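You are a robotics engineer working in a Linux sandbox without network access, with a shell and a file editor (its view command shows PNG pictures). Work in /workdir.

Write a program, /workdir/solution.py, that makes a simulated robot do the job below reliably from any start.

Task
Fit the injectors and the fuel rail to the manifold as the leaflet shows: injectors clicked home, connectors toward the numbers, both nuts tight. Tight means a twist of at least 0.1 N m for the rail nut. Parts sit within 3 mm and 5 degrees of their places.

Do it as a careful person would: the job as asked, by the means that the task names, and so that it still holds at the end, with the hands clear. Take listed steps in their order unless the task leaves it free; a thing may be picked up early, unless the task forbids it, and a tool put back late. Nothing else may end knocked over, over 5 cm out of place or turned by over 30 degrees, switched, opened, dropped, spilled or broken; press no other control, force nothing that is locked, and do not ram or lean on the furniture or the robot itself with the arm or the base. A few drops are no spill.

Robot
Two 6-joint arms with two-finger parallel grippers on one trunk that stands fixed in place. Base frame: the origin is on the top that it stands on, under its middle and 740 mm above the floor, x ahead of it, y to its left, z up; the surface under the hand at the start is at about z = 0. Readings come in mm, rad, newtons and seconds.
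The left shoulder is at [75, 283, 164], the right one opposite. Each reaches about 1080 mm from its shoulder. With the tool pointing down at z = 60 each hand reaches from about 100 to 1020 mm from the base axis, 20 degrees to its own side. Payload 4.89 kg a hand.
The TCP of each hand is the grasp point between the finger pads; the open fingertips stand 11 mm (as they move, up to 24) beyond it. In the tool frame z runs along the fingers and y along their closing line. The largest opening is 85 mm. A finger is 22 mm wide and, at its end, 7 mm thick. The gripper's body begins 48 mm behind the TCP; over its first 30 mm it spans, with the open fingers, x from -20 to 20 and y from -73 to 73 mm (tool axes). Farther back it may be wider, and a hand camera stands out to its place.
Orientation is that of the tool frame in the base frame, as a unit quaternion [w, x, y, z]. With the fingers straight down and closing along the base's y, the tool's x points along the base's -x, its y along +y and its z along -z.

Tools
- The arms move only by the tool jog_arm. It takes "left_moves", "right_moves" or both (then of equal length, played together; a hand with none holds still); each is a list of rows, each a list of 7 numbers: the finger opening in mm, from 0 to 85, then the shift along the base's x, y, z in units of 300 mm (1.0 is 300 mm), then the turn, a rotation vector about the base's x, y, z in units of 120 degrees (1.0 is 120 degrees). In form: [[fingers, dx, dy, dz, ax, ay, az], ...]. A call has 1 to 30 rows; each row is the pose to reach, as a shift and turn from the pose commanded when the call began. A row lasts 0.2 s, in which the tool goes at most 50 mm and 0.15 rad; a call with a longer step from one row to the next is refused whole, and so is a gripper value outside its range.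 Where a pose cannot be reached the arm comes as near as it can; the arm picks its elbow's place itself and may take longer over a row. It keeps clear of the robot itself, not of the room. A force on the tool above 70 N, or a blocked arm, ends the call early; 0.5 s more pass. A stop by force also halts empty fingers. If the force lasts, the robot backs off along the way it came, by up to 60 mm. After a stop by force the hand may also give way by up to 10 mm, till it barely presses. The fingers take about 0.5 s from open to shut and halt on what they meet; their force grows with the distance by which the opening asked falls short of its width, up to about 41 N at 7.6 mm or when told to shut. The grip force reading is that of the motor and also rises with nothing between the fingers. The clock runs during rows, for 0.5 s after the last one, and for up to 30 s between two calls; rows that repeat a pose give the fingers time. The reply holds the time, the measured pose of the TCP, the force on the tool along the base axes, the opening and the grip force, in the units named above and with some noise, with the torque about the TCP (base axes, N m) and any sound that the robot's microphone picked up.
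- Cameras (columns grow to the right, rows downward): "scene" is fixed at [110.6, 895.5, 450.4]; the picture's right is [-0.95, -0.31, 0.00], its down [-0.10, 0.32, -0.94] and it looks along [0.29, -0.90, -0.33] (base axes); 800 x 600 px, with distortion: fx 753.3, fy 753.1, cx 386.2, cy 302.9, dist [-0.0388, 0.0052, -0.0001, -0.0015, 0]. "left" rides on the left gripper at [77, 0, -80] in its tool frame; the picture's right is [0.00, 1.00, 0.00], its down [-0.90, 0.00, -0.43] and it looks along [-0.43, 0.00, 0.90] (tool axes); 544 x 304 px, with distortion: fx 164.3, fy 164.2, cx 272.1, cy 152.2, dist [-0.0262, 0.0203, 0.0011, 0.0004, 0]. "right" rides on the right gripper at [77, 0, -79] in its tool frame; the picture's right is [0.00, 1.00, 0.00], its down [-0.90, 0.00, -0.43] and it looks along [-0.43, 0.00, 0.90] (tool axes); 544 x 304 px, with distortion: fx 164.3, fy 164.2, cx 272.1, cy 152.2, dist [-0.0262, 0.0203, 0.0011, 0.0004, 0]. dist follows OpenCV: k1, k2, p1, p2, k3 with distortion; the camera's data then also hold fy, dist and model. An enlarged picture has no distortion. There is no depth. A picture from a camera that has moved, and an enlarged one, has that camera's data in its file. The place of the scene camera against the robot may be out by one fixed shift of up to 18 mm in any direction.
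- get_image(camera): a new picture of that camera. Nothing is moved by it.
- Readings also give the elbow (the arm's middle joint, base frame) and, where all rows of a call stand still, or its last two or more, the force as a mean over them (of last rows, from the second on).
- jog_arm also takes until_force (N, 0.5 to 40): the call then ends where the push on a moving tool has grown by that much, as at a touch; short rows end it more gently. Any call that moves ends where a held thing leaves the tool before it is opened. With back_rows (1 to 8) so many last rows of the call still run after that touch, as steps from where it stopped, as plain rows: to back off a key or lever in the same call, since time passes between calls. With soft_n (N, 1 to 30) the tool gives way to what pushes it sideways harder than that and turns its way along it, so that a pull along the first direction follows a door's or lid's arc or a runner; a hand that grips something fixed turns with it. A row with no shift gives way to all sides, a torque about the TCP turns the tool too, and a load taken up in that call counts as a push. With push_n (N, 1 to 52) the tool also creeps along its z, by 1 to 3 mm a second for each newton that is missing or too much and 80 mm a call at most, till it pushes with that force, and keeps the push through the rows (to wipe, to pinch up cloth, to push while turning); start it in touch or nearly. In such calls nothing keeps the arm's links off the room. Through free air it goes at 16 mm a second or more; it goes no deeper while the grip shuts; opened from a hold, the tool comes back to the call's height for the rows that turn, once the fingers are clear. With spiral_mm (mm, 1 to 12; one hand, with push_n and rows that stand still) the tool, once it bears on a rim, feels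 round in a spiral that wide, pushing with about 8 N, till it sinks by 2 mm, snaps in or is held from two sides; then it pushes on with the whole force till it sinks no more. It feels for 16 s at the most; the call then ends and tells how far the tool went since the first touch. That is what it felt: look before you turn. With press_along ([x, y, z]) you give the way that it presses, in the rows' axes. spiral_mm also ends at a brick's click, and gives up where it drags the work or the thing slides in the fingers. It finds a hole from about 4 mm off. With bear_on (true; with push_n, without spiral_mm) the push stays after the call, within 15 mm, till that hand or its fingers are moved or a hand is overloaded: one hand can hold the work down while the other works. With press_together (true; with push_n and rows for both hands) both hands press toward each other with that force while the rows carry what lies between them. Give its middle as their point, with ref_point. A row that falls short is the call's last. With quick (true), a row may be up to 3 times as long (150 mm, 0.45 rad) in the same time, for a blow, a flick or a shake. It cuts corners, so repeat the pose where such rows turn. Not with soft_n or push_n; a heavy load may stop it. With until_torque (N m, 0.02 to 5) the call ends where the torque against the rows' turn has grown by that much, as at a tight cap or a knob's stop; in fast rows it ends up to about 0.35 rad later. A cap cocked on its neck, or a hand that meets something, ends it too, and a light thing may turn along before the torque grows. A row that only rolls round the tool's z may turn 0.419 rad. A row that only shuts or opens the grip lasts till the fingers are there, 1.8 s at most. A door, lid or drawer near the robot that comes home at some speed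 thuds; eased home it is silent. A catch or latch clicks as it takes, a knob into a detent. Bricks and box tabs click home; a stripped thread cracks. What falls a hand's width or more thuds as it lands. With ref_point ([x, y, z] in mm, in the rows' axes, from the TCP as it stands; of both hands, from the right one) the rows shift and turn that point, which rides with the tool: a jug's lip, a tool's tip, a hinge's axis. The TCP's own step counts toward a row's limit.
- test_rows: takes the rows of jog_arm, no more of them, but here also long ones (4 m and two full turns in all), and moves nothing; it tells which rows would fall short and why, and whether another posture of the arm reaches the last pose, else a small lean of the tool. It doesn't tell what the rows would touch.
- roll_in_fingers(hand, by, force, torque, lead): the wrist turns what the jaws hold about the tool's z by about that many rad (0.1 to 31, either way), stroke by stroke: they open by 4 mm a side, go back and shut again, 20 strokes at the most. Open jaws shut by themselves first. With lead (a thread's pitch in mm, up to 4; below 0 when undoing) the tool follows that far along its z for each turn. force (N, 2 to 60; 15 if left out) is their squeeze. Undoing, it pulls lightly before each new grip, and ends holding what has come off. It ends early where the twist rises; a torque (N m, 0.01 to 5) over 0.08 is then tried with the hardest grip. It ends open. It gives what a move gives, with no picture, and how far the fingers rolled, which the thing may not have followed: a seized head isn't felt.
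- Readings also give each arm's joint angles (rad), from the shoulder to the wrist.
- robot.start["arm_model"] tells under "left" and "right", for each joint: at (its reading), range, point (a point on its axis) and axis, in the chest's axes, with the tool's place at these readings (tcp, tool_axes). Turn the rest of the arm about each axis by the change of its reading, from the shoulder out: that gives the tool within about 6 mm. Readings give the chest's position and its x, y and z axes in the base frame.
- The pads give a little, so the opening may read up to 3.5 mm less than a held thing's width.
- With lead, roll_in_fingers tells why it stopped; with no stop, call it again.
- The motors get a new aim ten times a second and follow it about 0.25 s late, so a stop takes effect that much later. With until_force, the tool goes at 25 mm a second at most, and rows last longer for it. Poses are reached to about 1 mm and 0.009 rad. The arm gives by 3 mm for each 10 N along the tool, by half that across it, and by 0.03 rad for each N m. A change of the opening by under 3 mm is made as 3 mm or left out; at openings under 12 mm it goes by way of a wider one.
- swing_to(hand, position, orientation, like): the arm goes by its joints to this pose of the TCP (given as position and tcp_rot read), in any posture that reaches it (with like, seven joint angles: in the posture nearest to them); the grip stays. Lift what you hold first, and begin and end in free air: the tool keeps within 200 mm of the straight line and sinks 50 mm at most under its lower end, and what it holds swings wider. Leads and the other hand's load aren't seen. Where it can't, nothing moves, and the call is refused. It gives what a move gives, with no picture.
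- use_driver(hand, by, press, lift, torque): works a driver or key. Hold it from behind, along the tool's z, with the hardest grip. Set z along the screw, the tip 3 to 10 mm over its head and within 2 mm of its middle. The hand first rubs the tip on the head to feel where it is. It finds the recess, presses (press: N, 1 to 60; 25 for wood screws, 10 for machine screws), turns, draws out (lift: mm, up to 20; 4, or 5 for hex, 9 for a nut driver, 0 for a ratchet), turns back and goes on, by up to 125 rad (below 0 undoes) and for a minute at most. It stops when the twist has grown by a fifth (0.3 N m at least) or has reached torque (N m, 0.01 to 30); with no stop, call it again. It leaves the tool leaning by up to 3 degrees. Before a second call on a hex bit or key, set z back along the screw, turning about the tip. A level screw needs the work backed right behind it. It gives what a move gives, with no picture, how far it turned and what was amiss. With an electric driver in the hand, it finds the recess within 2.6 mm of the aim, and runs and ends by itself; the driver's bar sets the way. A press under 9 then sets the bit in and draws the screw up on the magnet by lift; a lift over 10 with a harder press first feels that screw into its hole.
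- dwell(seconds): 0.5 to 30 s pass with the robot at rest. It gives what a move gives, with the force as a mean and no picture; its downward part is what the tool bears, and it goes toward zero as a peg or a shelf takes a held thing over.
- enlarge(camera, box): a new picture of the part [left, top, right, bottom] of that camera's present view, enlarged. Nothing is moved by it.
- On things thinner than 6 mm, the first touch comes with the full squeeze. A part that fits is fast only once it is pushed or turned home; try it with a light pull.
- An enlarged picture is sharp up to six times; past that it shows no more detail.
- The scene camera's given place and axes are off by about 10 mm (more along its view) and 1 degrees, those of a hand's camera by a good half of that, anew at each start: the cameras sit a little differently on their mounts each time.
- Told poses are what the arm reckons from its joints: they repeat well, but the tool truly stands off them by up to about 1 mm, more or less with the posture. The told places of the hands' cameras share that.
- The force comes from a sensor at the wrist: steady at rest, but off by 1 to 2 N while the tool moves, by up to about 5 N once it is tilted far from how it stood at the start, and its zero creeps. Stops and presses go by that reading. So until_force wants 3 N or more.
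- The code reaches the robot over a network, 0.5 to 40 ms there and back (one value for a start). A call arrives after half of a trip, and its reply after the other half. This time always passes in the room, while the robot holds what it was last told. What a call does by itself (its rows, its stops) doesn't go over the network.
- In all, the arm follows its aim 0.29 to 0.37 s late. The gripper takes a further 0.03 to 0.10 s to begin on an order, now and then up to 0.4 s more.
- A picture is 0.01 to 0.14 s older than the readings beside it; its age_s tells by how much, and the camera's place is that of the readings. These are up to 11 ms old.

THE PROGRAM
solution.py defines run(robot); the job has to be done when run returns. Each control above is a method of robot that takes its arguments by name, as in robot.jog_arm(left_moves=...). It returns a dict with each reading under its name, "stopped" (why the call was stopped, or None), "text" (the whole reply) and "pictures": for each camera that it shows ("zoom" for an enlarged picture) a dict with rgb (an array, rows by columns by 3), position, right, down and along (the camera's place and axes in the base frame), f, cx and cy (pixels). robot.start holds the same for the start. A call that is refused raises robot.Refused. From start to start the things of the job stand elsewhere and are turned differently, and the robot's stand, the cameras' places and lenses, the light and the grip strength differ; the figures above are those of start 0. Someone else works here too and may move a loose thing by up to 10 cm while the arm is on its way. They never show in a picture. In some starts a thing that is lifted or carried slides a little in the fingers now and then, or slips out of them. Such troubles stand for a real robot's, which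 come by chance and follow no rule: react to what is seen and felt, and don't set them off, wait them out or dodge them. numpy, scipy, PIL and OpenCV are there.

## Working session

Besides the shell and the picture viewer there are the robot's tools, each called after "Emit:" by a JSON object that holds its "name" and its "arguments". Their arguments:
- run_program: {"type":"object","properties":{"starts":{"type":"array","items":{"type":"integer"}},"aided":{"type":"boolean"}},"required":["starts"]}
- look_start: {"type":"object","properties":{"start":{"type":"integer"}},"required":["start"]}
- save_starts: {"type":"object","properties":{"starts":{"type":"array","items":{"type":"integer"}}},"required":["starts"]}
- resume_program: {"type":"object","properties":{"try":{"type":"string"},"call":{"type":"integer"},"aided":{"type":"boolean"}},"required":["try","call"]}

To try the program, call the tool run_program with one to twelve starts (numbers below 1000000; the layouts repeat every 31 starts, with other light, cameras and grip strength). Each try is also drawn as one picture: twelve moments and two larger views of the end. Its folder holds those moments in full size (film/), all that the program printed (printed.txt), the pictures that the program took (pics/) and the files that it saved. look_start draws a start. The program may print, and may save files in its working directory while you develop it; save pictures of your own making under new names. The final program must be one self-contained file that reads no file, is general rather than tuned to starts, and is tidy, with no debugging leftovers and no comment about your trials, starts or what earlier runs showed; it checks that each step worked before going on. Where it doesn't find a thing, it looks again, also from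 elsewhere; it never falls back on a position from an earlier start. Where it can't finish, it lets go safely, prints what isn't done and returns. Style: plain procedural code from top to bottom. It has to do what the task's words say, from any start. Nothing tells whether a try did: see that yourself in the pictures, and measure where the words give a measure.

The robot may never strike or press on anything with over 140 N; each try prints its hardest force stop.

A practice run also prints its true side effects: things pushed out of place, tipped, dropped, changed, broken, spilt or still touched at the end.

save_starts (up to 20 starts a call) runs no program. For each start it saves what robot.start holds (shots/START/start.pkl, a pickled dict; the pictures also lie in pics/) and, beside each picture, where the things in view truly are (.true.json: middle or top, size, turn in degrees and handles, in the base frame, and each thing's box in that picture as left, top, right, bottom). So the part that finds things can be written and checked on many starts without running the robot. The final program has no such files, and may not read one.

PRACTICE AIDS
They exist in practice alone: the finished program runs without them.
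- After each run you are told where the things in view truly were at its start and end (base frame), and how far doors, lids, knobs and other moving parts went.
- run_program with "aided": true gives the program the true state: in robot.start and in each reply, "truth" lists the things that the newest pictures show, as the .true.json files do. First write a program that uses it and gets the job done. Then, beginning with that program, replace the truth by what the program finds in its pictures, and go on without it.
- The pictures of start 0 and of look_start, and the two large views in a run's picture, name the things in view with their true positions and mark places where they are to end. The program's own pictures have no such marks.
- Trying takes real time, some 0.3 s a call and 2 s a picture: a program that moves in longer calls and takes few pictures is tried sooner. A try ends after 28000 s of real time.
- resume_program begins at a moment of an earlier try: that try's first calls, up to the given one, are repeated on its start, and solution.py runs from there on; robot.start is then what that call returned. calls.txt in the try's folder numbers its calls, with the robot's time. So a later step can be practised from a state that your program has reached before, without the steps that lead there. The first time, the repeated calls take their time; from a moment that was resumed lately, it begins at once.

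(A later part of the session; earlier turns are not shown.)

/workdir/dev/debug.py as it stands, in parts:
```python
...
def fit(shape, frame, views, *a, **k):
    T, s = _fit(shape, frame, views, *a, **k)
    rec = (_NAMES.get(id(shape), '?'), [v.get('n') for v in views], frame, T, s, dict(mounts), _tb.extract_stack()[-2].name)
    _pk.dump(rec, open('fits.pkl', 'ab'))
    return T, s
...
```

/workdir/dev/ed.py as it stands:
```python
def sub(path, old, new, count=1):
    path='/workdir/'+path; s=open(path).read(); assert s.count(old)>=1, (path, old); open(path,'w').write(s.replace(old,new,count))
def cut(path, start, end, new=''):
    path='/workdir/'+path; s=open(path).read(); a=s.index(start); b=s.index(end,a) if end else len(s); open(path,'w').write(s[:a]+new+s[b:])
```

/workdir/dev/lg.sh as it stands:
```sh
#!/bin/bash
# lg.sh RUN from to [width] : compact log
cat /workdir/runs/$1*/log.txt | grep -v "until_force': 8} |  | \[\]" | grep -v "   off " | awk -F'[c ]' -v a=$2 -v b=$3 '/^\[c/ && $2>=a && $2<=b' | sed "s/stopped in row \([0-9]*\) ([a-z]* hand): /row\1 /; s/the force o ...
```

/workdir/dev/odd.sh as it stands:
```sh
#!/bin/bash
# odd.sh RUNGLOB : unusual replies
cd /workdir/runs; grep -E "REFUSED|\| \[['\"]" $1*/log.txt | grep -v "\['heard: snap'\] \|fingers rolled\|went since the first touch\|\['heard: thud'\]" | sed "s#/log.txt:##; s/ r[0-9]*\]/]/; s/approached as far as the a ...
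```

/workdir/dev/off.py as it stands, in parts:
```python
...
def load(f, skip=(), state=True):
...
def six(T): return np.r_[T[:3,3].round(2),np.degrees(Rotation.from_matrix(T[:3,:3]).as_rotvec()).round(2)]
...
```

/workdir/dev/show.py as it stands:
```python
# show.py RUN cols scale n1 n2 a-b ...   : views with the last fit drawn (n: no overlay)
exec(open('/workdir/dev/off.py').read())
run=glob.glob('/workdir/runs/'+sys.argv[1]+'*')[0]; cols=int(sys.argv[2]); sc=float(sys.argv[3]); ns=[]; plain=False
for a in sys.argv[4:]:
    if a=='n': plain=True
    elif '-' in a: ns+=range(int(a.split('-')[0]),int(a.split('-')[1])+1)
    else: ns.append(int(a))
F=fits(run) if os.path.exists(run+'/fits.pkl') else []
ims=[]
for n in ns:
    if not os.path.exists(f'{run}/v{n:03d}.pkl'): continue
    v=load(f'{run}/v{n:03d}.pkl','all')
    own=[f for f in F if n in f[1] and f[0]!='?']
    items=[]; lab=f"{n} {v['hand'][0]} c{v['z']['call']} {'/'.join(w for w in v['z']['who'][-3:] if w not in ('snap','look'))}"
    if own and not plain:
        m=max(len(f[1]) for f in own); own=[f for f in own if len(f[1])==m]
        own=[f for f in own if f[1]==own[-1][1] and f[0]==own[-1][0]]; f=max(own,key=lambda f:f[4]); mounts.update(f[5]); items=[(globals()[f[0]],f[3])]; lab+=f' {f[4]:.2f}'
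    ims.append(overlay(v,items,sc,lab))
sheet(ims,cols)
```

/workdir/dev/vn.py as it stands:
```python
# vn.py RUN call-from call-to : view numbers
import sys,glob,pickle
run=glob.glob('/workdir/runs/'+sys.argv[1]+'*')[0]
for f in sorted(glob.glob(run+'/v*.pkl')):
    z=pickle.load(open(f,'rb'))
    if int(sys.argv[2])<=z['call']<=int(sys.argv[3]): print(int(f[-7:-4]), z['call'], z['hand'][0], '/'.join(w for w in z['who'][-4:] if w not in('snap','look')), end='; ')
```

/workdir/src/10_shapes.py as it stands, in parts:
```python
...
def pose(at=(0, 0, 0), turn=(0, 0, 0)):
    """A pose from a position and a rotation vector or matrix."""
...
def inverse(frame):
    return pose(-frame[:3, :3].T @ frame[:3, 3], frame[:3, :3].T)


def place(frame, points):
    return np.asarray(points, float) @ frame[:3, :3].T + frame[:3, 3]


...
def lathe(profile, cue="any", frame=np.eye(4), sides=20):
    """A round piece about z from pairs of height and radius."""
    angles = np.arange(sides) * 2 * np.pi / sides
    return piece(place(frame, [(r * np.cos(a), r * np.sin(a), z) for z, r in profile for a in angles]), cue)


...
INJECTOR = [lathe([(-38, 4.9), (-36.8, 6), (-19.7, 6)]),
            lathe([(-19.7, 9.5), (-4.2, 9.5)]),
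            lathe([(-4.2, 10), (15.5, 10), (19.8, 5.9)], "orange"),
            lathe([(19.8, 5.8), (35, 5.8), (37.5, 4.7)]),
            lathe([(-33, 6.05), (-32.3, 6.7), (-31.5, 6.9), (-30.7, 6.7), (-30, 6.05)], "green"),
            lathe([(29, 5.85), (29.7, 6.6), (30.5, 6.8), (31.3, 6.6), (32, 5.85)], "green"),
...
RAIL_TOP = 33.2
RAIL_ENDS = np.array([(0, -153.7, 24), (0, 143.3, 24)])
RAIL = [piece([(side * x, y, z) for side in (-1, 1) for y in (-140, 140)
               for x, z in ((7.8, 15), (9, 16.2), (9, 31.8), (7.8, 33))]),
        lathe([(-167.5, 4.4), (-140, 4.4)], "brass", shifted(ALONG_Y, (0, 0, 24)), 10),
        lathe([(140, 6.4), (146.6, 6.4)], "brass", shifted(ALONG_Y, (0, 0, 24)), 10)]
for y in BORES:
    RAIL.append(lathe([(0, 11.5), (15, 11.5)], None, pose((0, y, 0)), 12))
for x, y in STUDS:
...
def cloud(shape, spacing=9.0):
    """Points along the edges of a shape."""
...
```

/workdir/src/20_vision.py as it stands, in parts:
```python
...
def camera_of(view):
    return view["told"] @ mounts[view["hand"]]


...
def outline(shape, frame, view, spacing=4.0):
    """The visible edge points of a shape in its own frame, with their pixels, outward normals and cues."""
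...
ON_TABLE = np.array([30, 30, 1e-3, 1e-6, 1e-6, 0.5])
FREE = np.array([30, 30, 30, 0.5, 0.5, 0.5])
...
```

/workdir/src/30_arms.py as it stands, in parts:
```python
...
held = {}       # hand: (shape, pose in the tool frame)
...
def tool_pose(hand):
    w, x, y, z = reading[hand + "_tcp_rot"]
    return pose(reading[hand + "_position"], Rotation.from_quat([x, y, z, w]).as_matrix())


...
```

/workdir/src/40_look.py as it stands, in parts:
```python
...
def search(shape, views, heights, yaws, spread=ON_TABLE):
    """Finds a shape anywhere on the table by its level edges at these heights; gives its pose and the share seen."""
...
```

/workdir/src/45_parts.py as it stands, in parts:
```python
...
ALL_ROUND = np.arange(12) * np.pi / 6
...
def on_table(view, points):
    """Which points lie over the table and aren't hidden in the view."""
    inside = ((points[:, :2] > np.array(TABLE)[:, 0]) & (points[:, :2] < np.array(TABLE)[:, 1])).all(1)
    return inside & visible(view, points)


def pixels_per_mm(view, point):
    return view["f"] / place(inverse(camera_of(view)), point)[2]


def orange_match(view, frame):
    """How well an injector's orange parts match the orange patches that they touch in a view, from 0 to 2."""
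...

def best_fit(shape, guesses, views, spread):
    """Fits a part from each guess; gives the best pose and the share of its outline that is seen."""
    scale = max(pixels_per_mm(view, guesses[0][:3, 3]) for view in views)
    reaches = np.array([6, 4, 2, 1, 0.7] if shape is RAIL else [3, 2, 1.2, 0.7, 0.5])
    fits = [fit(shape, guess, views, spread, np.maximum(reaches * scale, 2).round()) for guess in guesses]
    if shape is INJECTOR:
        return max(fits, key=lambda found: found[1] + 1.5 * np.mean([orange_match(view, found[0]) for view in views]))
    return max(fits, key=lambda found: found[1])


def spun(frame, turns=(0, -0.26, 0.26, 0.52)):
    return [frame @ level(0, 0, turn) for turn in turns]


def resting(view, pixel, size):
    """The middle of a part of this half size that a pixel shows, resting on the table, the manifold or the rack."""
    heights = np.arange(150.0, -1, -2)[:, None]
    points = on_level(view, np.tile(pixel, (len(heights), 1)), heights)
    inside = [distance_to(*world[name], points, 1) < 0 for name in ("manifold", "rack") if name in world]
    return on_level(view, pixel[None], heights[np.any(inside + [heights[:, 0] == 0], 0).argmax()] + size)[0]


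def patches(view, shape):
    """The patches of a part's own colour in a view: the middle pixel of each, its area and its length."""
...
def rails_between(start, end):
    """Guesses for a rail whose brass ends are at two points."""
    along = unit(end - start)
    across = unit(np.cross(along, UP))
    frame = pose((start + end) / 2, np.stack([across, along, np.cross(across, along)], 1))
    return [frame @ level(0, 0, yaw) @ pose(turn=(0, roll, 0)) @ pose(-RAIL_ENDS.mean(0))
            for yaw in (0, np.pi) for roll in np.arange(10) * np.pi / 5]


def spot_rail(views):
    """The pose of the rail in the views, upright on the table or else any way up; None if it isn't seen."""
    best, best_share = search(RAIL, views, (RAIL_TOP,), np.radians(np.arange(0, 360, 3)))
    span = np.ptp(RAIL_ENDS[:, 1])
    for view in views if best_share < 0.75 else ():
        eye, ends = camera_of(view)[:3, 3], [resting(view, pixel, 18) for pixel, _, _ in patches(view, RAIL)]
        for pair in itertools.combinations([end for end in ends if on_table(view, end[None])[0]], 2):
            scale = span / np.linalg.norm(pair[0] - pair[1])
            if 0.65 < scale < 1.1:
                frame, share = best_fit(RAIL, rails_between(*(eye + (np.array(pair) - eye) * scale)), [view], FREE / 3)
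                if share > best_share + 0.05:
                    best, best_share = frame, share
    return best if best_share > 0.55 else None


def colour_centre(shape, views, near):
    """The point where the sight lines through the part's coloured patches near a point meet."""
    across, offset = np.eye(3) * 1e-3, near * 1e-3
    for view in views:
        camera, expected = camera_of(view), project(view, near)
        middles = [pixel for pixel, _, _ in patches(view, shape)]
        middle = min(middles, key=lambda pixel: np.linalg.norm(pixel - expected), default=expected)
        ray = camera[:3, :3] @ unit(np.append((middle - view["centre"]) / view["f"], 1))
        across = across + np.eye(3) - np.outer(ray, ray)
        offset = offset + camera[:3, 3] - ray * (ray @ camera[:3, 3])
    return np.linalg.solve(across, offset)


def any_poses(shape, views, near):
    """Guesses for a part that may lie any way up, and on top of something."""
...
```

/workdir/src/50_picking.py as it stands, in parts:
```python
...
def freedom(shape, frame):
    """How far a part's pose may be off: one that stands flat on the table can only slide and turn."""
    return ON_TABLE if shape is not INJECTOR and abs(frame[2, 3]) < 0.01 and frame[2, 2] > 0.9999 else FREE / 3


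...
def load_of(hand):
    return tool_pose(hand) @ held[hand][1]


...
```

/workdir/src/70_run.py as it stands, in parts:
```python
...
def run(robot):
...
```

```bash
cd /workdir && dev/lg.sh 023_start16 55 80; echo; dev/odd.sh 023 200 | head -30
```

```text
[c57 t119] confirm [ 267.49 54.04 10.06 22.28 -118.83 121.25] 0.83 0.85 [-0.01 -0.07 0.01 -0.15 -0.05 0.51] T-me [-0.8 -0.5 -3.1] yaw 4.0 tilt 90/90
[c60 t130] confirm [ 267.29 53.89 9.89 22.15 -118.91 121.23] 0.81 0.79 [ 0.15 0.22 0.14 -0.05 0.04 0.09] T-me [-0.6 -0.4 -2.9] yaw 4.0 tilt 90/90
[c60 t130] grip right -0.7 3.4 [ 4.79 -15.94 -22.87 -57.1 -76.77 -56.64] 32
[c68 t148] measured [-0.05 -0.24 0.44 0.09 0.14 19.81] 0.8 T-me [-0.3 -0.4 0.2] yaw -158.0 tilt 29/29
[c68 t148] room [12.2]
[c71 t154] both [1.1, 1.9, -0.1] [-3.2, -4.7, -0.7] 19.6 18.8
[c73 t155] jog_arm right {} | | ['the right wrist leant on something, up to 13 N'] [318.3, -62.5, 189.0] F [-2.9, -4.1, -0.7] M [-0.01, -0.04, -0.39] op 30.0 0.0
[c78 t170] measured [-0.72 -0.42 -0.21 -0.25 -0.41 2.3 ] 0.75 T-me [-0.7 -0.1 -0.5] yaw -89.0 tilt 0/0
[c80 t171] jog_arm left {'until_force': 6} | row11 FORCE | [] [335.3, 244.3, 97.3] F [-0.1, 0.3, 0.5] M [-0.04, -0.02, -0.01] op 19.6 40.6
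[c80 t174] touch [ 0.11 0.08 1.57 -0.28 0.09 0.29]

023_start16[c73 t155] jog_arm right {} | | ['the right wrist leant on something, up to 13 N'] [318.3, -62.5, 189.0] F [-2.9, -4.1, -0.7] M [-0.01, -0.04, -0.39] op 30.0 0.0
023_start9[c169 t338] jog_arm right {} | | ["right hand out of reach, : row 16 (row 16: the arm would meet the robot's body; short by 3.0 mm and 0.0 rad)"] [260.5, 460.3, 77.7] F [0.6, -0.1, 0.1] M [0
023_start9[c247 t510] jog_arm left {} | | ['left hand out of reach, : row 7 (row 7: the arm would meet the other arm; short by 26.0 mm and 0.07 rad)'] [155.9, 148.8, 243.5] F [-0.1, -0.3, 0.0] M [0.01
```

```bash
cd /workdir && grep -n "TROUBLE" runs/023_start*/log.txt | sed 's#runs/023_##; s#/log.txt:[0-9]*:##' | cut -c1-150; dev/lg.sh 023_start9 200 330 | cut -c1-200 | head -70
```

```text
start11[c233 t454 r532] TROUBLE the first nut the left hand stopped short: stopped in row 9 (left hand): the force on the tool changed by as much as w
start11[c290 t701 r782] TROUBLE the second nut the right hand stopped short: stopped in row 8 (right hand): the force on the tool changed by as much a
start12[c97 t202 r240] TROUBLE the second injector the part has moved
start12[c152 t333 r381] TROUBLE the third injector the injector can't be passed on as it is held
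start12[c305 t778 r841] TROUBLE the second nut the right hand stopped short: stopped in row 11 (right hand): the force on the tool changed by as much 
start13[c64 t135 r157] TROUBLE the first injector the loose injector 1 isn't gripped
start13[c151 t302 r335] TROUBLE the third injector the part has slipped out of the left hand
start13[c167 t330 r361] TROUBLE the third injector the part has slipped out of the left hand
start13[c208 t406 r451] TROUBLE the fourth injector the loose injector 4 isn't where it was
start13[c215 t425 r465] TROUBLE the fourth injector the loose injector 1 isn't where it was
start13[c279 t570 r607] TROUBLE the rail the part doesn't go in
start14[c67 t152 r206] TROUBLE the first injector the injector can't be passed on as it is held
start14[c187 t402 r498] TROUBLE the fourth injector the part has slipped out of the right hand
start15[c57 t124 r160] TROUBLE the first injector there is no room to grip the loose injector 2
start15[c103 t218 r261] TROUBLE the second injector the part has moved
start15[c153 t327 r389] TROUBLE the third injector the injector can't be passed on as it is held
start15[c196 t411 r475] TROUBLE the fourth injector the loose injector 1 isn't where it was
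start16[c179 t376 r459] TROUBLE the fourth injector the injector can't be passed on as it is held
start17[c128 t262 r308] TROUBLE the third injector the loose injector 4 isn't where it was
start17[c140 t295 r338] TROUBLE the third injector the part has moved
start18[c68 t138 r181] TROUBLE the first injector the part isn't seen in the hand
start18[c72 t144 r193] TROUBLE the first injector the part isn't seen in the hand
start18[c76 t150 r205] TROUBLE the first injector the part isn't seen in the hand
start6[c96 t202 r264] TROUBLE the second injector the part has moved
start6[c178 t364 r436] TROUBLE the fourth injector the loose injector 1 isn't where it was
start7[c325 t890 r992] TROUBLE the last look the nut 2 isn't seen in its place
start9[c224 t436 r516] TROUBLE the rail the part doesn't sit right
start9[c240 t479 r561] TROUBLE the rail the rail had to be laid down to be gripped anew
start9[c247 t512 r593] TROUBLE the rail the left hand stopped short: None
start9[c282 t598 r671] TROUBLE the rail the rail had to be laid down to be gripped anew
start9[c296 t625 r697] TROUBLE the rail the rail had to be laid down to be gripped anew
start9[c311 t659 r733] TROUBLE the rail the rail had to be laid down to be gripped anew
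start9[c316 t670 r746] TROUBLE the rail there is no room to grip the loose rail 17
start9[c352 t761 r827] TROUBLE the rail the rail had to be laid down to be gripped anew
start9[c356 t769 r839] TROUBLE the rail there is no room to grip the loose rail 19
start9[c372 t813 r880] TROUBLE the rail the rail had to be laid down to be gripped anew
[c200 t392] seated [ 0.39 0.28 -0.38 -0.21 0.02 0.93] 0.84 T-me [-0.1 -0.2 0.4] yaw -89.0 tilt 0/0
[c205 t402] confirm [ 261.42 -268.79 0. 0. 0. 136.45] 0.78 0.73 [ 0. 0. 0. 0. 0. -0.] T-me [ 1.1 0.1 -0. ] yaw 47.0 tilt 0/0
[c208 t410] confirm [ 261.57 -268.96 0. 0. 0. 136.5 ] 0.78 0.85 [-0.22 0.02 0. 0. -0. 0.04] T-me [ 1. 0.3 -0. ] yaw 47.0 tilt 0/0
[c208 t410] grip right -0.7 1.1 [ 0. -2.76 34.82 -119.66 -119.66 -15.04] 40
[c216 t427] measured [ 1.06 0.67 -0.35 1.03 -0.43 0.74] 0.63 T-me [-0.2 -1.2 0.5] yaw -90.0 tilt 0/1
[c218 t428] jog_arm right {'until_force': 6} | row11 FORCE | [] [284.8, 27.1, 131.0] F [0.6, -0.5, -0.8] M [0.11, 0.03, 0.03] op 18.8 50.3
[c218 t431] touch [0.35 1.08 0. 0.53 0.09 0.18]
[c219 t431] jog_arm right {'push_n': 15, , 'soft_n': 3} | | [] [284.5, 27.0, 130.3] F [-2.9, 0.3, 14.5] M [0.18, 0.19, 0.06] op 18.8 50.9
[c219 t433] pressed [ 0.45 0.98 -0.68 0.52 -0.57 0.26]
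[c224 t436] seated [-3.65 0.38 2.66 0.06 3.83 -0.39] 0.71 T-me [ 2.3 -0.4 -1.3] yaw -90.0 tilt 1/4
[c224 t436] TROUBLE the rail the part doesn't sit right
[c229 t452] confirm [260.34 28.73 118.84 0.76 92.18 0.76] 0.75 0.77 [ 0. -0.06 0. -0.01 0.02 0.04] T-me [27.4 0.4 14. ] yaw -90.0 tilt 1/92
[c231 t456] confirm [260.08 29.44 118.64 0.4 91.27 0.01] 0.79 0.82 [ 0.23 0.71 -0.25 0.25 -0.92 -0.7 ] T-me [27.4 0. 13.8] yaw -90.0 tilt 1/91
[c231 t456] grip left -0.7 0.6 [-11.17 0.05 24. 69.4 69.09 69.09] 40
[c238 t473] jog_arm left {'until_force': 5} | | [] [469.1, 380.2, 27.1] F [-0.6, -0.6, -2.5] M [0.0, 0.0, 0.05] op 18.8 51.0
[c240 t479] TROUBLE the rail the rail had to be laid down to be gripped anew
[c245 t496] any pose [ 439.9 377.54 7.68 -124.19 -2.12 -128.38] 0.71 0.77 T-me [1.1 1.4 2.8] yaw 92.0 tilt 96/88
[c245 t496] confirm [ 439.96 377.55 7.47 -124.05 -2.1 -128.51] 0.76 0.77 [-0.21 -0.01 0.05 -0.01 0.12 0.01] T-me [1.1 1.4 2.9] yaw 92.0 tilt 96/88
[c247 t510] jog_arm left {} | | ['left hand out of reach, approached as far as the arm can: row 7 (row 7: the arm would meet the other arm; short by 26.0 mm and 0.07 rad)'] [155.9, 148.8, 24
[c247 t512] TROUBLE the rail the left hand stopped short: None
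[c271 t575] confirm [ 486.95 378.46 8.84 126.13 2.15 -126.65] 0.88 0.88 [-0.62 0. -0.21 0.01 1.96 0.02] T-me [-12.5 1.6 40.1] yaw 92.0 tilt 96/90
[c274 t581] confirm [ 486.99 378.48 8.45 125.95 1.85 -126.68] 0.85 0.78 [ 0.39 -0.02 -0.04 0.06 -0.1 0.2 ] T-me [-12.6 1.6 40.5] yaw 92.0 tilt 96/90
[c274 t581] grip left -0.7 10.0 [-19.17 0.04 24. -69.23 69.36 -69.36] 40
[c280 t592] jog_arm left {'until_force': 5} | | [] [434.8, 424.5, 30.2] F [-0.8, -0.5, -1.2] M [0.04, -0.16, 0.1] op 19.5 50.9
[c282 t598] TROUBLE the rail the rail had to be laid down to be gripped anew
[c286 t606] confirm [ 427.75 423.94 9.47 94.88 41.69 -101.82] 0.78 0.65 [ 0.27 -0.1 0. -0. -0.89 0. ] T-me [-5.7 -9.3 38.3] yaw 138.0 tilt 96/86
[c288 t608] confirm [ 427.79 423.37 9.33 95.97 42.27 -101.23] 0.77 0.68 [ 0.18 0.41 0.39 0.07 1.07 -0.18] T-me [-5.9 -9.1 38.7] yaw 138.0 tilt 96/87
[c288 t608] grip left -0.7 1.9 [-15.17 0.04 24. -69.21 69.39 -69.39] 40
[c294 t619] jog_arm left {'until_force': 5} | | [] [590.1, 382.4, 28.6] F [-0.5, 0.8, -0.8] M [0.03, -0.07, 0.06] op 19.5 50.7
[c296 t625] TROUBLE the rail the rail had to be laid down to be gripped anew
[c300 t633] any pose [593.06 371.88 6.55 65.1 64.13 -72.91] 0.68 0.53 T-me [ -1.3 -10. 40.4] yaw 179.0 tilt 96/84
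[c300 t633] confirm [593.39 372.65 9.48 68.85 67.84 -70.5 ] 0.72 0.53 [-0.94 0.28 -0.19 -0.01 1.7 -0. ] T-me [ -1.7 -12.3 39.1] yaw 179.0 tilt 96/89
[c302 t638] confirm [593.19 372.24 8.96 68.57 67.6 -70.73] 0.72 0.76 [ 0.53 -0.2 0.4 0.02 -0.36 -0.06] T-me [ -1.4 -11.8 39.5] yaw 179.0 tilt 96/88
[c302 t638] grip left -0.7 1.7 [-15.17 -0. 24. -69.29 69.27 -69.27] 40
[c309 t653] jog_arm left {'until_force': 5} | | [] [351.0, -298.5, 29.2] F [-0.8, -0.2, -1.6] M [-0.02, -0.13, 0.11] op 19.5 51.0
[c311 t659] TROUBLE the rail the rail had to be laid down to be gripped anew
[c316 t670] any pose [ 340.56 -305.96 0.43 84.26 33.61 -111.25] 0.57 0.69 T-me [-3.1 -3.9 43.3] yaw 135.0 tilt 96/74
[c316 t670] confirm [ 338.53 -306.82 -3.12 79.77 30.33 -112.35] 0.6 0.76 [ 3.96 -0.91 0.97 -0.14 -4.22 1.82] T-me [-0.7 -1.9 45.5] yaw 135.0 tilt 96/70
[c316 t670] TROUBLE the rail there is no room to grip the loose rail 17
```

```bash
cd /workdir && python3 dev/vn.py 023_start9 213 320; echo; N=$(python3 dev/vn.py 023_start9 213 300 | tr ';' '\n' | awk '{print $1}' | tr '\n' ' '); echo $N
```

```text
72 215 l offer/measure/both_views; 73 216 r offer/measure/both_views; 74 223 l fit_rail/check_seated/both_views; 75 224 r fit_rail/check_seated/both_views; 76 227 l pick/inspect; 77 229 l pick/inspect; 78 231 l fetch_upright/fetch/pick; 79 243 r pick/inspect; 80 245 r pick/inspect; 81 251 l survey/scan; 82 253 l survey/scan; 83 255 l survey/scan; 84 257 l survey/scan; 85 260 r survey/scan; 86 262 r survey/scan; 87 264 r survey/scan; 88 266 r survey/scan; 89 269 l pick/inspect; 90 271 l pick/inspect; 91 274 l fetch_upright/fetch/pick; 92 284 l pick/inspect; 93 286 l pick/inspect; 94 288 l fetch_upright/fetch/pick; 95 298 l pick/inspect; 96 300 l pick/inspect; 97 302 l fetch_upright/fetch/pick;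 98 314 l pick/inspect; 99 316 l pick/inspect; 100 319 l survey/scan; 
72 73 74 75 76 77 78 79 80 81 82 83 84 85 86 87 88 89 90 91 92 93 94 95 96
```

```bash
cd /workdir && python3 dev/show.py 023_start9 3 1.1 72 73 74 75 76 77 89 90 92
```

```text
(no output)
```

View /workdir/pics/a.png

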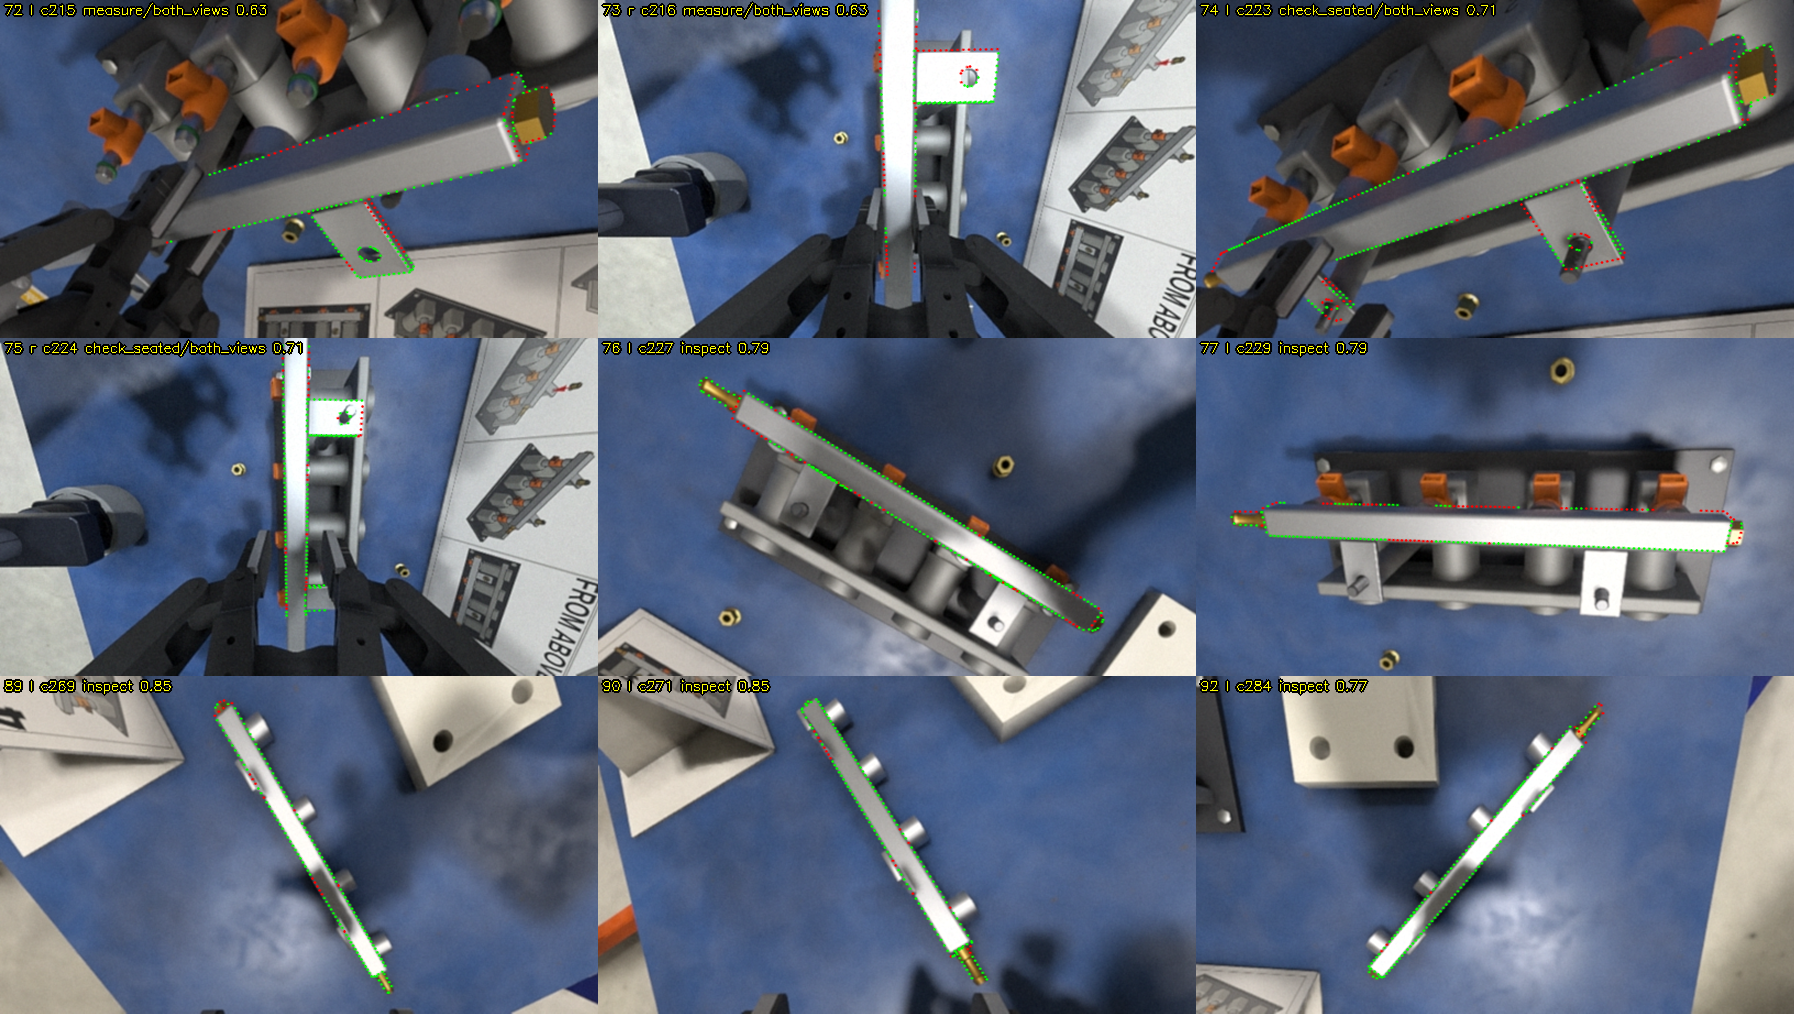

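```bash
cd /workdir && cat > dev/t20.py <<'EOF'
# rail in hand / seated: compare fits
exec(open('/workdir/dev/off.py').read())
from multiprocessing import Pool
def cups(cue):
    for p in RAIL[3:7]: p['cue']=cue
def err(v,T):
    t=[t for t in v['z']['truth'] if 'fuel rail' in t['name']][0]
    return (inverse(T)[:3,:3]@(np.array(t['centre'])-place(T,(19,-10.5,17)))).round(1), t['tilt']
def squared(h):
    # part in tool
    T=h.copy(); x=T[:3,0]; tgt=np.array([0,np.sign(x[1]),0.]); ax=np.cross(x,tgt); c=place(T,(0,inverse(T)[1,3],24))
    R=pose(turn=ax)[:3,:3]; T2=pose(c*(1,0,1),R)@pose(-c)@T; return T2
def job(run):
    out=[]
    Z={f:pickle.load(open(f,'rb')) for f in sorted(glob.glob(run+'/v*.pkl'))}
    fs=list(Z)
    for a,b in zip(fs,fs[1:]):
        za,zb=Z[a],Z[b]
        if za['who']==zb['who'] and 'measure' in za['who'] and zb['call']==za['call']+1 and any(s=='RAIL' for s,_ in za['held'].values()) and za['truth']:
            vs=[load(a),load(b)]; hand=next(iter(held)); tool=tool_pose(hand)
            line_=f"{run[-10:]} c{za['call']}"
            for cue in (None,'any'):
                cups(cue)
                T,s=best_fit(RAIL,[load_of(hand)],vs,FREE/4)
                sq=tool@squared(inverse(tool)@T)
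                d=inverse(sq)@T; 
                line_+=f" | {s:.2f} x24 {place(d,(0,0,24))[0]:5.1f} roll {six(d)[4]:5.1f} yaw {six(d)[5]:4.1f} e{err(vs[1],T)[0]}"
            cups(None)
            g=tool@squared(held[hand][1])
            T,s=best_fit(RAIL,[g],vs,np.array([0.1,8,8,0.1,0.003,0.003]))
            line_+=f" | {s:.2f} e{err(vs[1],T)}"
            out.append(line_)
    return out
with Pool(8) as p:
    for o in p.map(job,sorted(glob.glob('runs/02[1-3]_*'))): [print(l) for l in o]
EOF
nproc; OMP_NUM_THREADS=1 python3 dev/t20.py
```

```text
2
021_start1 c317 | 0.79 x24  -0.1 roll  -0.9 yaw -0.1 e[ 0.5 -0.6  0. ] | 0.76 x24  -0.1 roll  -1.2 yaw -0.1 e[ 0.4 -0.6  0. ] | 0.76 e(array([ 0.5, -0.6,  0.3]), 0)
021_start2 c214 | 0.65 x24  -0.1 roll   2.1 yaw -0.3 e[ 1.3 -1.5 -0.9] | 0.65 x24   0.1 roll   1.2 yaw -0.2 e[ 1.  -1.8 -0.8] | 0.65 e(array([ 0.9, -1.6, -2.5]), 0)
022_start3 c245 | 0.78 x24   0.1 roll  -1.6 yaw  0.2 e[ 0.3 -0.8 -1. ] | 0.81 x24  -0.1 roll  -1.4 yaw  0.3 e[ 0.5 -0.8 -1.1] | 0.74 e(array([ 0.6, -0.6, -0.7]), 0)
022_start4 c240 | 0.71 x24  -0.7 roll  -1.6 yaw  0.5 e[ 0.5 -1.4 -1.8] | 0.74 x24  -0.9 roll  -0.4 yaw  0.5 e[ 0.9 -1.4 -1.3] | 0.70 e(array([ 0.1, -1.1, -0.4]), 0)
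022_start5 c252 | 0.79 x24  -0.1 roll  -0.9 yaw  0.0 e[ 0.7 -0.2 -0.6] | 0.74 x24  -0.2 roll  -1.0 yaw  0.1 e[ 0.8 -0.2 -0.5] | 0.74 e(array([ 0.7, -0.2, -0.3]), 0)
022_start6 c278 | 0.82 x24   0.8 roll  -1.0 yaw  0.8 e[-0.8 -0.7 -0.1] | 0.76 x24  -0.2 roll  -0.3 yaw  0.7 e[ 0.2 -1.  -0.1] | 0.75 e(array([ 0.2,  0.4, -1.1]), 0)
022_start7 c310 | 0.77 x24  -0.2 roll   0.5 yaw  0.4 e[ 1.1 -0.9 -1.6] | 0.79 x24  -0.3 roll   0.5 yaw  0.4 e[ 1.1 -1.2 -1.6] | 0.76 e(array([ 0.8, -0.5, -1.5]), 0)
022_start8 c254 | 0.81 x24   0.3 roll  -1.2 yaw  0.3 e[-0.2 -1.2 -0.1] | 0.83 x24   0.1 roll  -0.9 yaw  0.3 e[-0.  -1.1 -0.2] | 0.82 e(array([ 0.3, -1.1, -0.1]), 0)
022_start9 c262 | 0.74 x24  -0.0 roll  -1.1 yaw -0.3 e[ 0.5 -0.  -0.3] | 0.73 x24   0.1 roll  -1.0 yaw -0.2 e[ 0.4 -0.1  0.1] | 0.73 e(array([ 0.6, -0.1, -0.3]), 0)
23_start10 c209 | 0.86 x24   0.7 roll  -2.2 yaw -0.0 e[ 0.2 -0.7  0.4] | 0.82 x24  -0.3 roll  -1.5 yaw  0.2 e[ 1.2 -0.8 -1. ] | 0.79 e(array([ 1.1, -0.7, -0.1]), 0)
23_start11 c214 | 0.76 x24   0.7 roll  -1.3 yaw  0.2 e[-0.8  0.3  0.2] | 0.67 x24  -0.2 roll  -1.2 yaw  0.4 e[ 0.   0.3 -1.1] | 0.70 e(array([ 0.1,  0.6, -1. ]), 0)
23_start12 c240 | 0.73 x24  -0.1 roll  -1.1 yaw  0.8 e[-0.3 -0.6  0.1] | 0.70 x24  -0.8 roll  -0.2 yaw  0.9 e[ 0.5 -0.7 -0.2] | 0.67 e(array([-0.1, -0.2,  0.1]), 0)
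23_start13 c274 | 0.74 x24  -1.0 roll   2.4 yaw -0.6 e[ 1.9  0.1 -2.3] | 0.70 x24  -0.8 roll   1.6 yaw -0.4 e[ 1.5 -0.3 -2. ] | 0.74 e(array([ 0.4, -0.6, -1.2]), 1)
23_start13 c284 | 0.72 x24  -0.5 roll  -0.1 yaw -0.6 e[ 1.2  0.5 -4. ] | 0.73 x24  -0.2 roll  -1.1 yaw -0.4 e[ 0.7 -0.  -1. ] | 0.73 e(array([ 0.6, -0. , -2.1]), 2)
23_start14 c245 | 0.70 x24  -0.5 roll  -1.5 yaw  0.2 e[-0.4 -0.1 -1. ] | 0.72 x24  -0.6 roll  -1.2 yaw  0.1 e[-0.2 -0.  -0.9] | 0.71 e(array([-0.6, -0. , -0.5]), 0)
23_start15 c252 | 0.74 x24   0.2 roll  -1.0 yaw  0.1 e[-0.7 -1.1  0.4] | 0.73 x24  -0.7 roll  -0.6 yaw  0.4 e[ 0.2 -1.2  0.4] | 0.72 e(array([-0.3, -1.1,  0.6]), 0)
23_start16 c233 | 0.80 x24  -0.1 roll  -1.4 yaw  0.5 e[ 0.5 -1.1 -0.9] | 0.81 x24  -0.3 roll  -1.1 yaw  0.4 e[ 0.8 -1.1 -0.9] | 0.77 e(array([ 0.7, -0.8,  0.2]), 0)
23_start17 c230 | 0.76 x24   0.7 roll  -1.5 yaw -0.3 e[-0.  -0.5 -0.9] | 0.79 x24   0.2 roll  -1.1 yaw -0.0 e[ 0.5 -0.4 -1.2] | 0.73 e(array([ 0.8, -0.6, -1.2]), 0)
23_start18 c257 | 0.84 x24  -0.8 roll  -1.8 yaw  0.8 e[ 0.7 -0.5 -0.9] | 0.77 x24  -1.4 roll  -0.8 yaw  0.6 e[ 1.6 -0.7 -1.4] | 0.79 e(array([ 0.3, -0.3,  0.8]), 0)
023_start6 c232 | 0.75 x24  -0.5 roll   1.1 yaw -0.1 e[ 0.8  0.3 -1. ] | 0.73 x24  -0.3 roll  -0.2 yaw  0.0 e[ 0.4  0.1 -0.6] | 0.73 e(array([ 0.2,  0.2, -1.1]), 0)
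023_start7 c213 | 0.77 x24  -0.4 roll   1.1 yaw  0.3 e[ 1.4 -0.6 -1.5] | 0.76 x24  -0.4 roll   0.9 yaw  0.3 e[ 1.3 -0.6 -1.3] | 0.72 e(array([ 0.8, -0.3, -1.5]), 0)
023_start9 c215 | 0.63 x24   1.0 roll  -0.5 yaw  0.7 e[-0.2 -1.2  0.5] | 0.64 x24   0.3 roll   0.9 yaw  0.4 e[ 0.7 -1.1  0.4] | 0.67 e(array([ 1. , -1.1, -0.6]), 0)
023_start9 c385 | 0.84 x24   0.6 roll  -1.5 yaw  0.3 e[-0.3  0.1 -0. ] | 0.81 x24   0.5 roll  -1.2 yaw  0.4 e[-0.1  0.1 -0.2] | 0.74 e(array([ 0.6,  0.3, -0.2]), 0)
```

```bash
cd /workdir && cat > /tmp/e1.py <<'EOF'
exec(open('/workdir/dev/ed.py').read())
sub('src/10_shapes.py','RAIL.append(lathe([(0, 11.5), (15, 11.5)], None, pose((0, y, 0)), 12))','RAIL.append(lathe([(0, 11.5), (15, 11.5)], frame=pose((0, y, 0)), sides=12))')
cut('src/45_parts.py','def best_fit(','def spun(','''def merit(shape, views, frame, share):
    """How well a part at a pose, with this share of its outline seen, explains the views."""
    if shape is INJECTOR:
        return share + 1.5 * np.mean([orange_match(view, frame) for view in views])
    if shape is RAIL:
        # Its bar looks alike from all sides, so it counts how much else is explained.
        length = np.mean([len(outline(RAIL, frame, view)[0]) / pixels_per_mm(view, frame[:3, 3]) for view in views])
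        return (share - 0.35) * length / 200 - (place(frame, cloud(RAIL))[:, 2].min() < -8)
    return share


def best_fit(shape, guesses, views, spread):
    """Fits a part from each guess; gives the best pose and the share of its outline that is seen."""
    scale = max(pixels_per_mm(view, guesses[0][:3, 3]) for view in views)
    reaches = np.array([6, 4, 2, 1, 0.7] if shape is RAIL else [3, 2, 1.2, 0.7, 0.5])
    fits = [fit(shape, guess, views, spread, np.maximum(reaches * scale, 2).round()) for guess in guesses]
    return max(fits, key=lambda found: merit(shape, views, *found))


''')
sub('src/45_parts.py','for roll in np.arange(10) * np.pi / 5]','for roll in ALL_ROUND]')
cut('src/45_parts.py','def spot_rail(','def colour_centre(','''def spot_rail(views):
    """The pose of the rail in the views, upright on the table or else any way up; None if it isn't seen."""
    best = search(RAIL, views, (RAIL_TOP,), np.radians(np.arange(0, 360, 3)))
    span = np.ptp(RAIL_ENDS[:, 1])
    for view in views if best[1] < 0.75 else ():
        eye, ends = camera_of(view)[:3, 3], [resting(view, pixel, 18) for pixel, _, _ in patches(view, RAIL)]
        for pair in itertools.combinations([end for end in ends if on_table(view, end[None])[0]], 2):
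            scale = span / np.linalg.norm(pair[0] - pair[1])
            if 0.65 < scale < 1.1:
                other = best_fit(RAIL, rails_between(*(eye + (np.array(pair) - eye) * scale)), [view], FREE / 3)
                if merit(RAIL, views, *other) > merit(RAIL, views, *best) + 0.05:
                    best = other
    return best[0] if best[1] > 0.55 else None


''')
EOF
python3 /tmp/e1.py
cat > dev/t21.py <<'EOF'
# rail inspect: one view then two
exec(open('/workdir/dev/off.py').read())
import time
def err(v,T):
    t=[t for t in v['z']['truth'] if 'fuel rail' in t['name']][0]
    return f"e{(np.array(t['centre'])-place(T,(19,-10.5,17))).round(1)} tilt {t['tilt']}/{np.degrees(np.arccos(T[2,2].clip(-1,1))):.0f}"
for run in sorted(sum([glob.glob('runs/'+a) for a in sys.argv[1:]],[])):
    Z={f:pickle.load(open(f,'rb')) for f in sorted(glob.glob(run+'/v*.pkl'))}
    fs=list(Z)
    for a,b in zip(fs,fs[1:]):
        za,zb=Z[a],Z[b]
        if za['who']==zb['who'] and 'inspect' in za['who'] and 'fit_nut' not in za['who'] and za['truth']:
            names=[n for n,(s,T) in za['world'].items() if s=='RAIL' and n in zb['world'] and not np.allclose(T,zb['world'][n][1])]
            if not names: continue
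            t0=time.time()
            vs=[load(a,names),load(b,names)]
            T=spot_rail(vs[:1]); l=f"{run[-10:]} {a[-7:-4]} "
            if T is None: print(l,'none'); continue
            l+=err(vs[1],T)
            f=best_fit(RAIL,[T],vs,freedom(RAIL,T)); l+=f" | {f[1]:.2f} m{merit(RAIL,vs,*f):.2f} {err(vs[1],f[0])}"
            if f[1]<0.75 or freedom(RAIL,T) is not ON_TABLE:
                g=best_fit(RAIL,any_poses(RAIL,vs,f[0]),vs,FREE/3); l+=f" | {g[1]:.2f} m{merit(RAIL,vs,*g):.2f} {err(vs[1],g[0])}"
            print(l,f"{time.time()-t0:.0f}s",flush=True)
EOF
OMP_NUM_THREADS=1 python3 dev/t21.py 023_start9 '023_start1*' '022_start[3-8]'
```

```text
022_start3 077 e[-0.1 -0.4  0. ] tilt 0/0 | 0.88 m0.81 e[-0.4  0.1  0. ] tilt 0/0 1s
022_start4 072 e[-1.1 -0.7  0. ] tilt 0/0 | 0.74 m0.59 e[-1.  -0.8 -0. ] tilt 0/0 | 0.74 m0.59 e[-1.  -0.7 -0.1] tilt 0/0 6s
022_start4 073 e[-0.9 -0.8  0. ] tilt 0/0 | 0.73 m0.58 e[-0.6 -1.1  0. ] tilt 0/0 | 0.74 m0.59 e[-0.6 -1.1  0.2] tilt 0/1 8s
022_start4 074 e[-1.1 -1.2 -0. ] tilt 0/3 | 0.75 m0.60 e[-0.9 -1.  -0.1] tilt 0/2 | 0.75 m0.59 e[-0.9 -1.  -0.1] tilt 0/2 9s
022_start5 077 e[0.3 0.3 0. ] tilt 0/0 | 0.80 m0.67 e[ 0.1 -0.   0. ] tilt 0/0 1s
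022_start6 085 e[ 0.2 -0.2  0. ] tilt 0/0 | 0.88 m0.81 e[ 0.3 -0.4 -0. ] tilt 0/0 1s
022_start7 090 e[-0.7 -0.4  0. ] tilt 0/0 | 0.89 m0.81 e[-0.9 -0.   0. ] tilt 0/0 1s
022_start8 075 e[-1.8 -0.3  0. ] tilt 0/0 | 0.85 m0.78 e[-1.5 -0.3  0. ] tilt 0/0 1s
022_start8 079 e[-1.6 -0.3  0. ] tilt 0/0 | 0.85 m0.78 e[-1.2 -0.2  0. ] tilt 0/0 1s
23_start10 069 e[0.8 0.5 0. ] tilt 0/0 | 0.78 m0.63 e[ 1.   0.5 -0. ] tilt 0/0 1s
23_start11 069 e[-0.6  0.5  0. ] tilt 0/0 | 0.85 m0.76 e[-0.4  0.4 -0. ] tilt 0/0 1s
23_start12 075 e[-0.6  0.6  0. ] tilt 0/0 | 0.90 m0.83 e[-0.6  0.3  0. ] tilt 0/0 1s
23_start13 084 e[0.4 1.  0. ] tilt 0/0 | 0.77 m0.61 e[0.4 0.3 0. ] tilt 0/0 1s
23_start14 076 e[0.1 1.5 0. ] tilt 0/0 | 0.81 m0.65 e[ 0.5  1.4 -0. ] tilt 0/0 1s
23_start15 079 e[-0.4 -0.3  0. ] tilt 0/0 | 0.81 m0.68 e[-0.1 -0.5  0. ] tilt 0/0 1s
23_start16 072 e[-1.1 -0.6  0. ] tilt 0/0 | 0.89 m0.80 e[-0.9 -0.7  0. ] tilt 0/0 1s
23_start17 074 e[-0.2  0.   0. ] tilt 0/0 | 0.84 m0.71 e[ 0.1  0.1 -0. ] tilt 0/0 1s
23_start18 086 e[ 0.1 -0.1  0. ] tilt 0/0 | 0.86 m0.79 e[ 0.4 -0.1 -0. ] tilt 0/0 1s
023_start9 069 e[0.9 0.  0. ] tilt 0/0 | 0.77 m0.62 e[ 1.1  0.1 -0. ] tilt 0/0 1s
023_start9 076 e[ 0.9 -1.1  1. ] tilt 1/1 | 0.79 m0.60 e[ 0.4 -0.9  0.7] tilt 1/1 | 0.78 m0.60 e[ 0.4 -0.9  0.6] tilt 1/1 14s
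023_start9 079 e[1.3 0.1 1.4] tilt 96/88 | 0.75 m0.51 e[1.1 1.1 2.1] tilt 96/89 | 0.74 m0.51 e[1.3 1.1 2.1] tilt 96/88 9s
023_start9 089 e[0.9 1.3 2.6] tilt 96/92 | 0.82 m0.58 e[0.9 1.7 0.3] tilt 96/92 | 0.04 m0.04 e[ -30.3 -162.6 -343.1] tilt 96/96 7s
023_start9 092 e[0.4 1.3 2.2] tilt 96/91 | 0.75 m0.52 e[ 0.2  0.4 -0.2] tilt 96/95 | 0.70 m0.49 e[ 0.8  0.8 -0.6] tilt 96/92 8s
023_start9 095 e[-1.2  0.6  2.5] tilt 96/92 | 0.69 m0.48 e[-0.1  0.5  0.4] tilt 96/92 | 0.69 m0.48 e[-0.   0.5  0.4] tilt 96/92 8s
023_start9 098  none
023_start9 108 e[-1.5 -0.   3.6] tilt 96/90 | 0.71 m0.49 e[-0.5 -0.1  1.4] tilt 96/96 | 0.63 m0.37 e[-0.3  0.4  0.4] tilt 96/93 10s
023_start9 111 e[-1.  -0.8  2.2] tilt 96/106 | 0.56 m0.28 e[-1.1 -1.2  3. ] tilt 96/106 | 0.58 m0.30 e[-1.9 -1.6  3. ] tilt 96/110 9s
023_start9 112 e[0.3 1.5 1.3] tilt 96/92 | 0.62 m0.35 e[0.2 0.8 1.7] tilt 96/93 | 0.62 m0.35 e[0.  0.8 1.1] tilt 96/92 9s
023_start9 113 e[0.  0.2 1.9] tilt 96/91 | 0.60 m0.32 e[0.2 0.6 1.6] tilt 96/93 | 0.58 m0.30 e[0.1 0.7 1.4] tilt 96/92 10s
023_start9 116 e[-0.3 -0.8  0. ] tilt 0/0 | 0.89 m0.82 e[-0.3 -0.6 -0. ] tilt 0/0 1s
```

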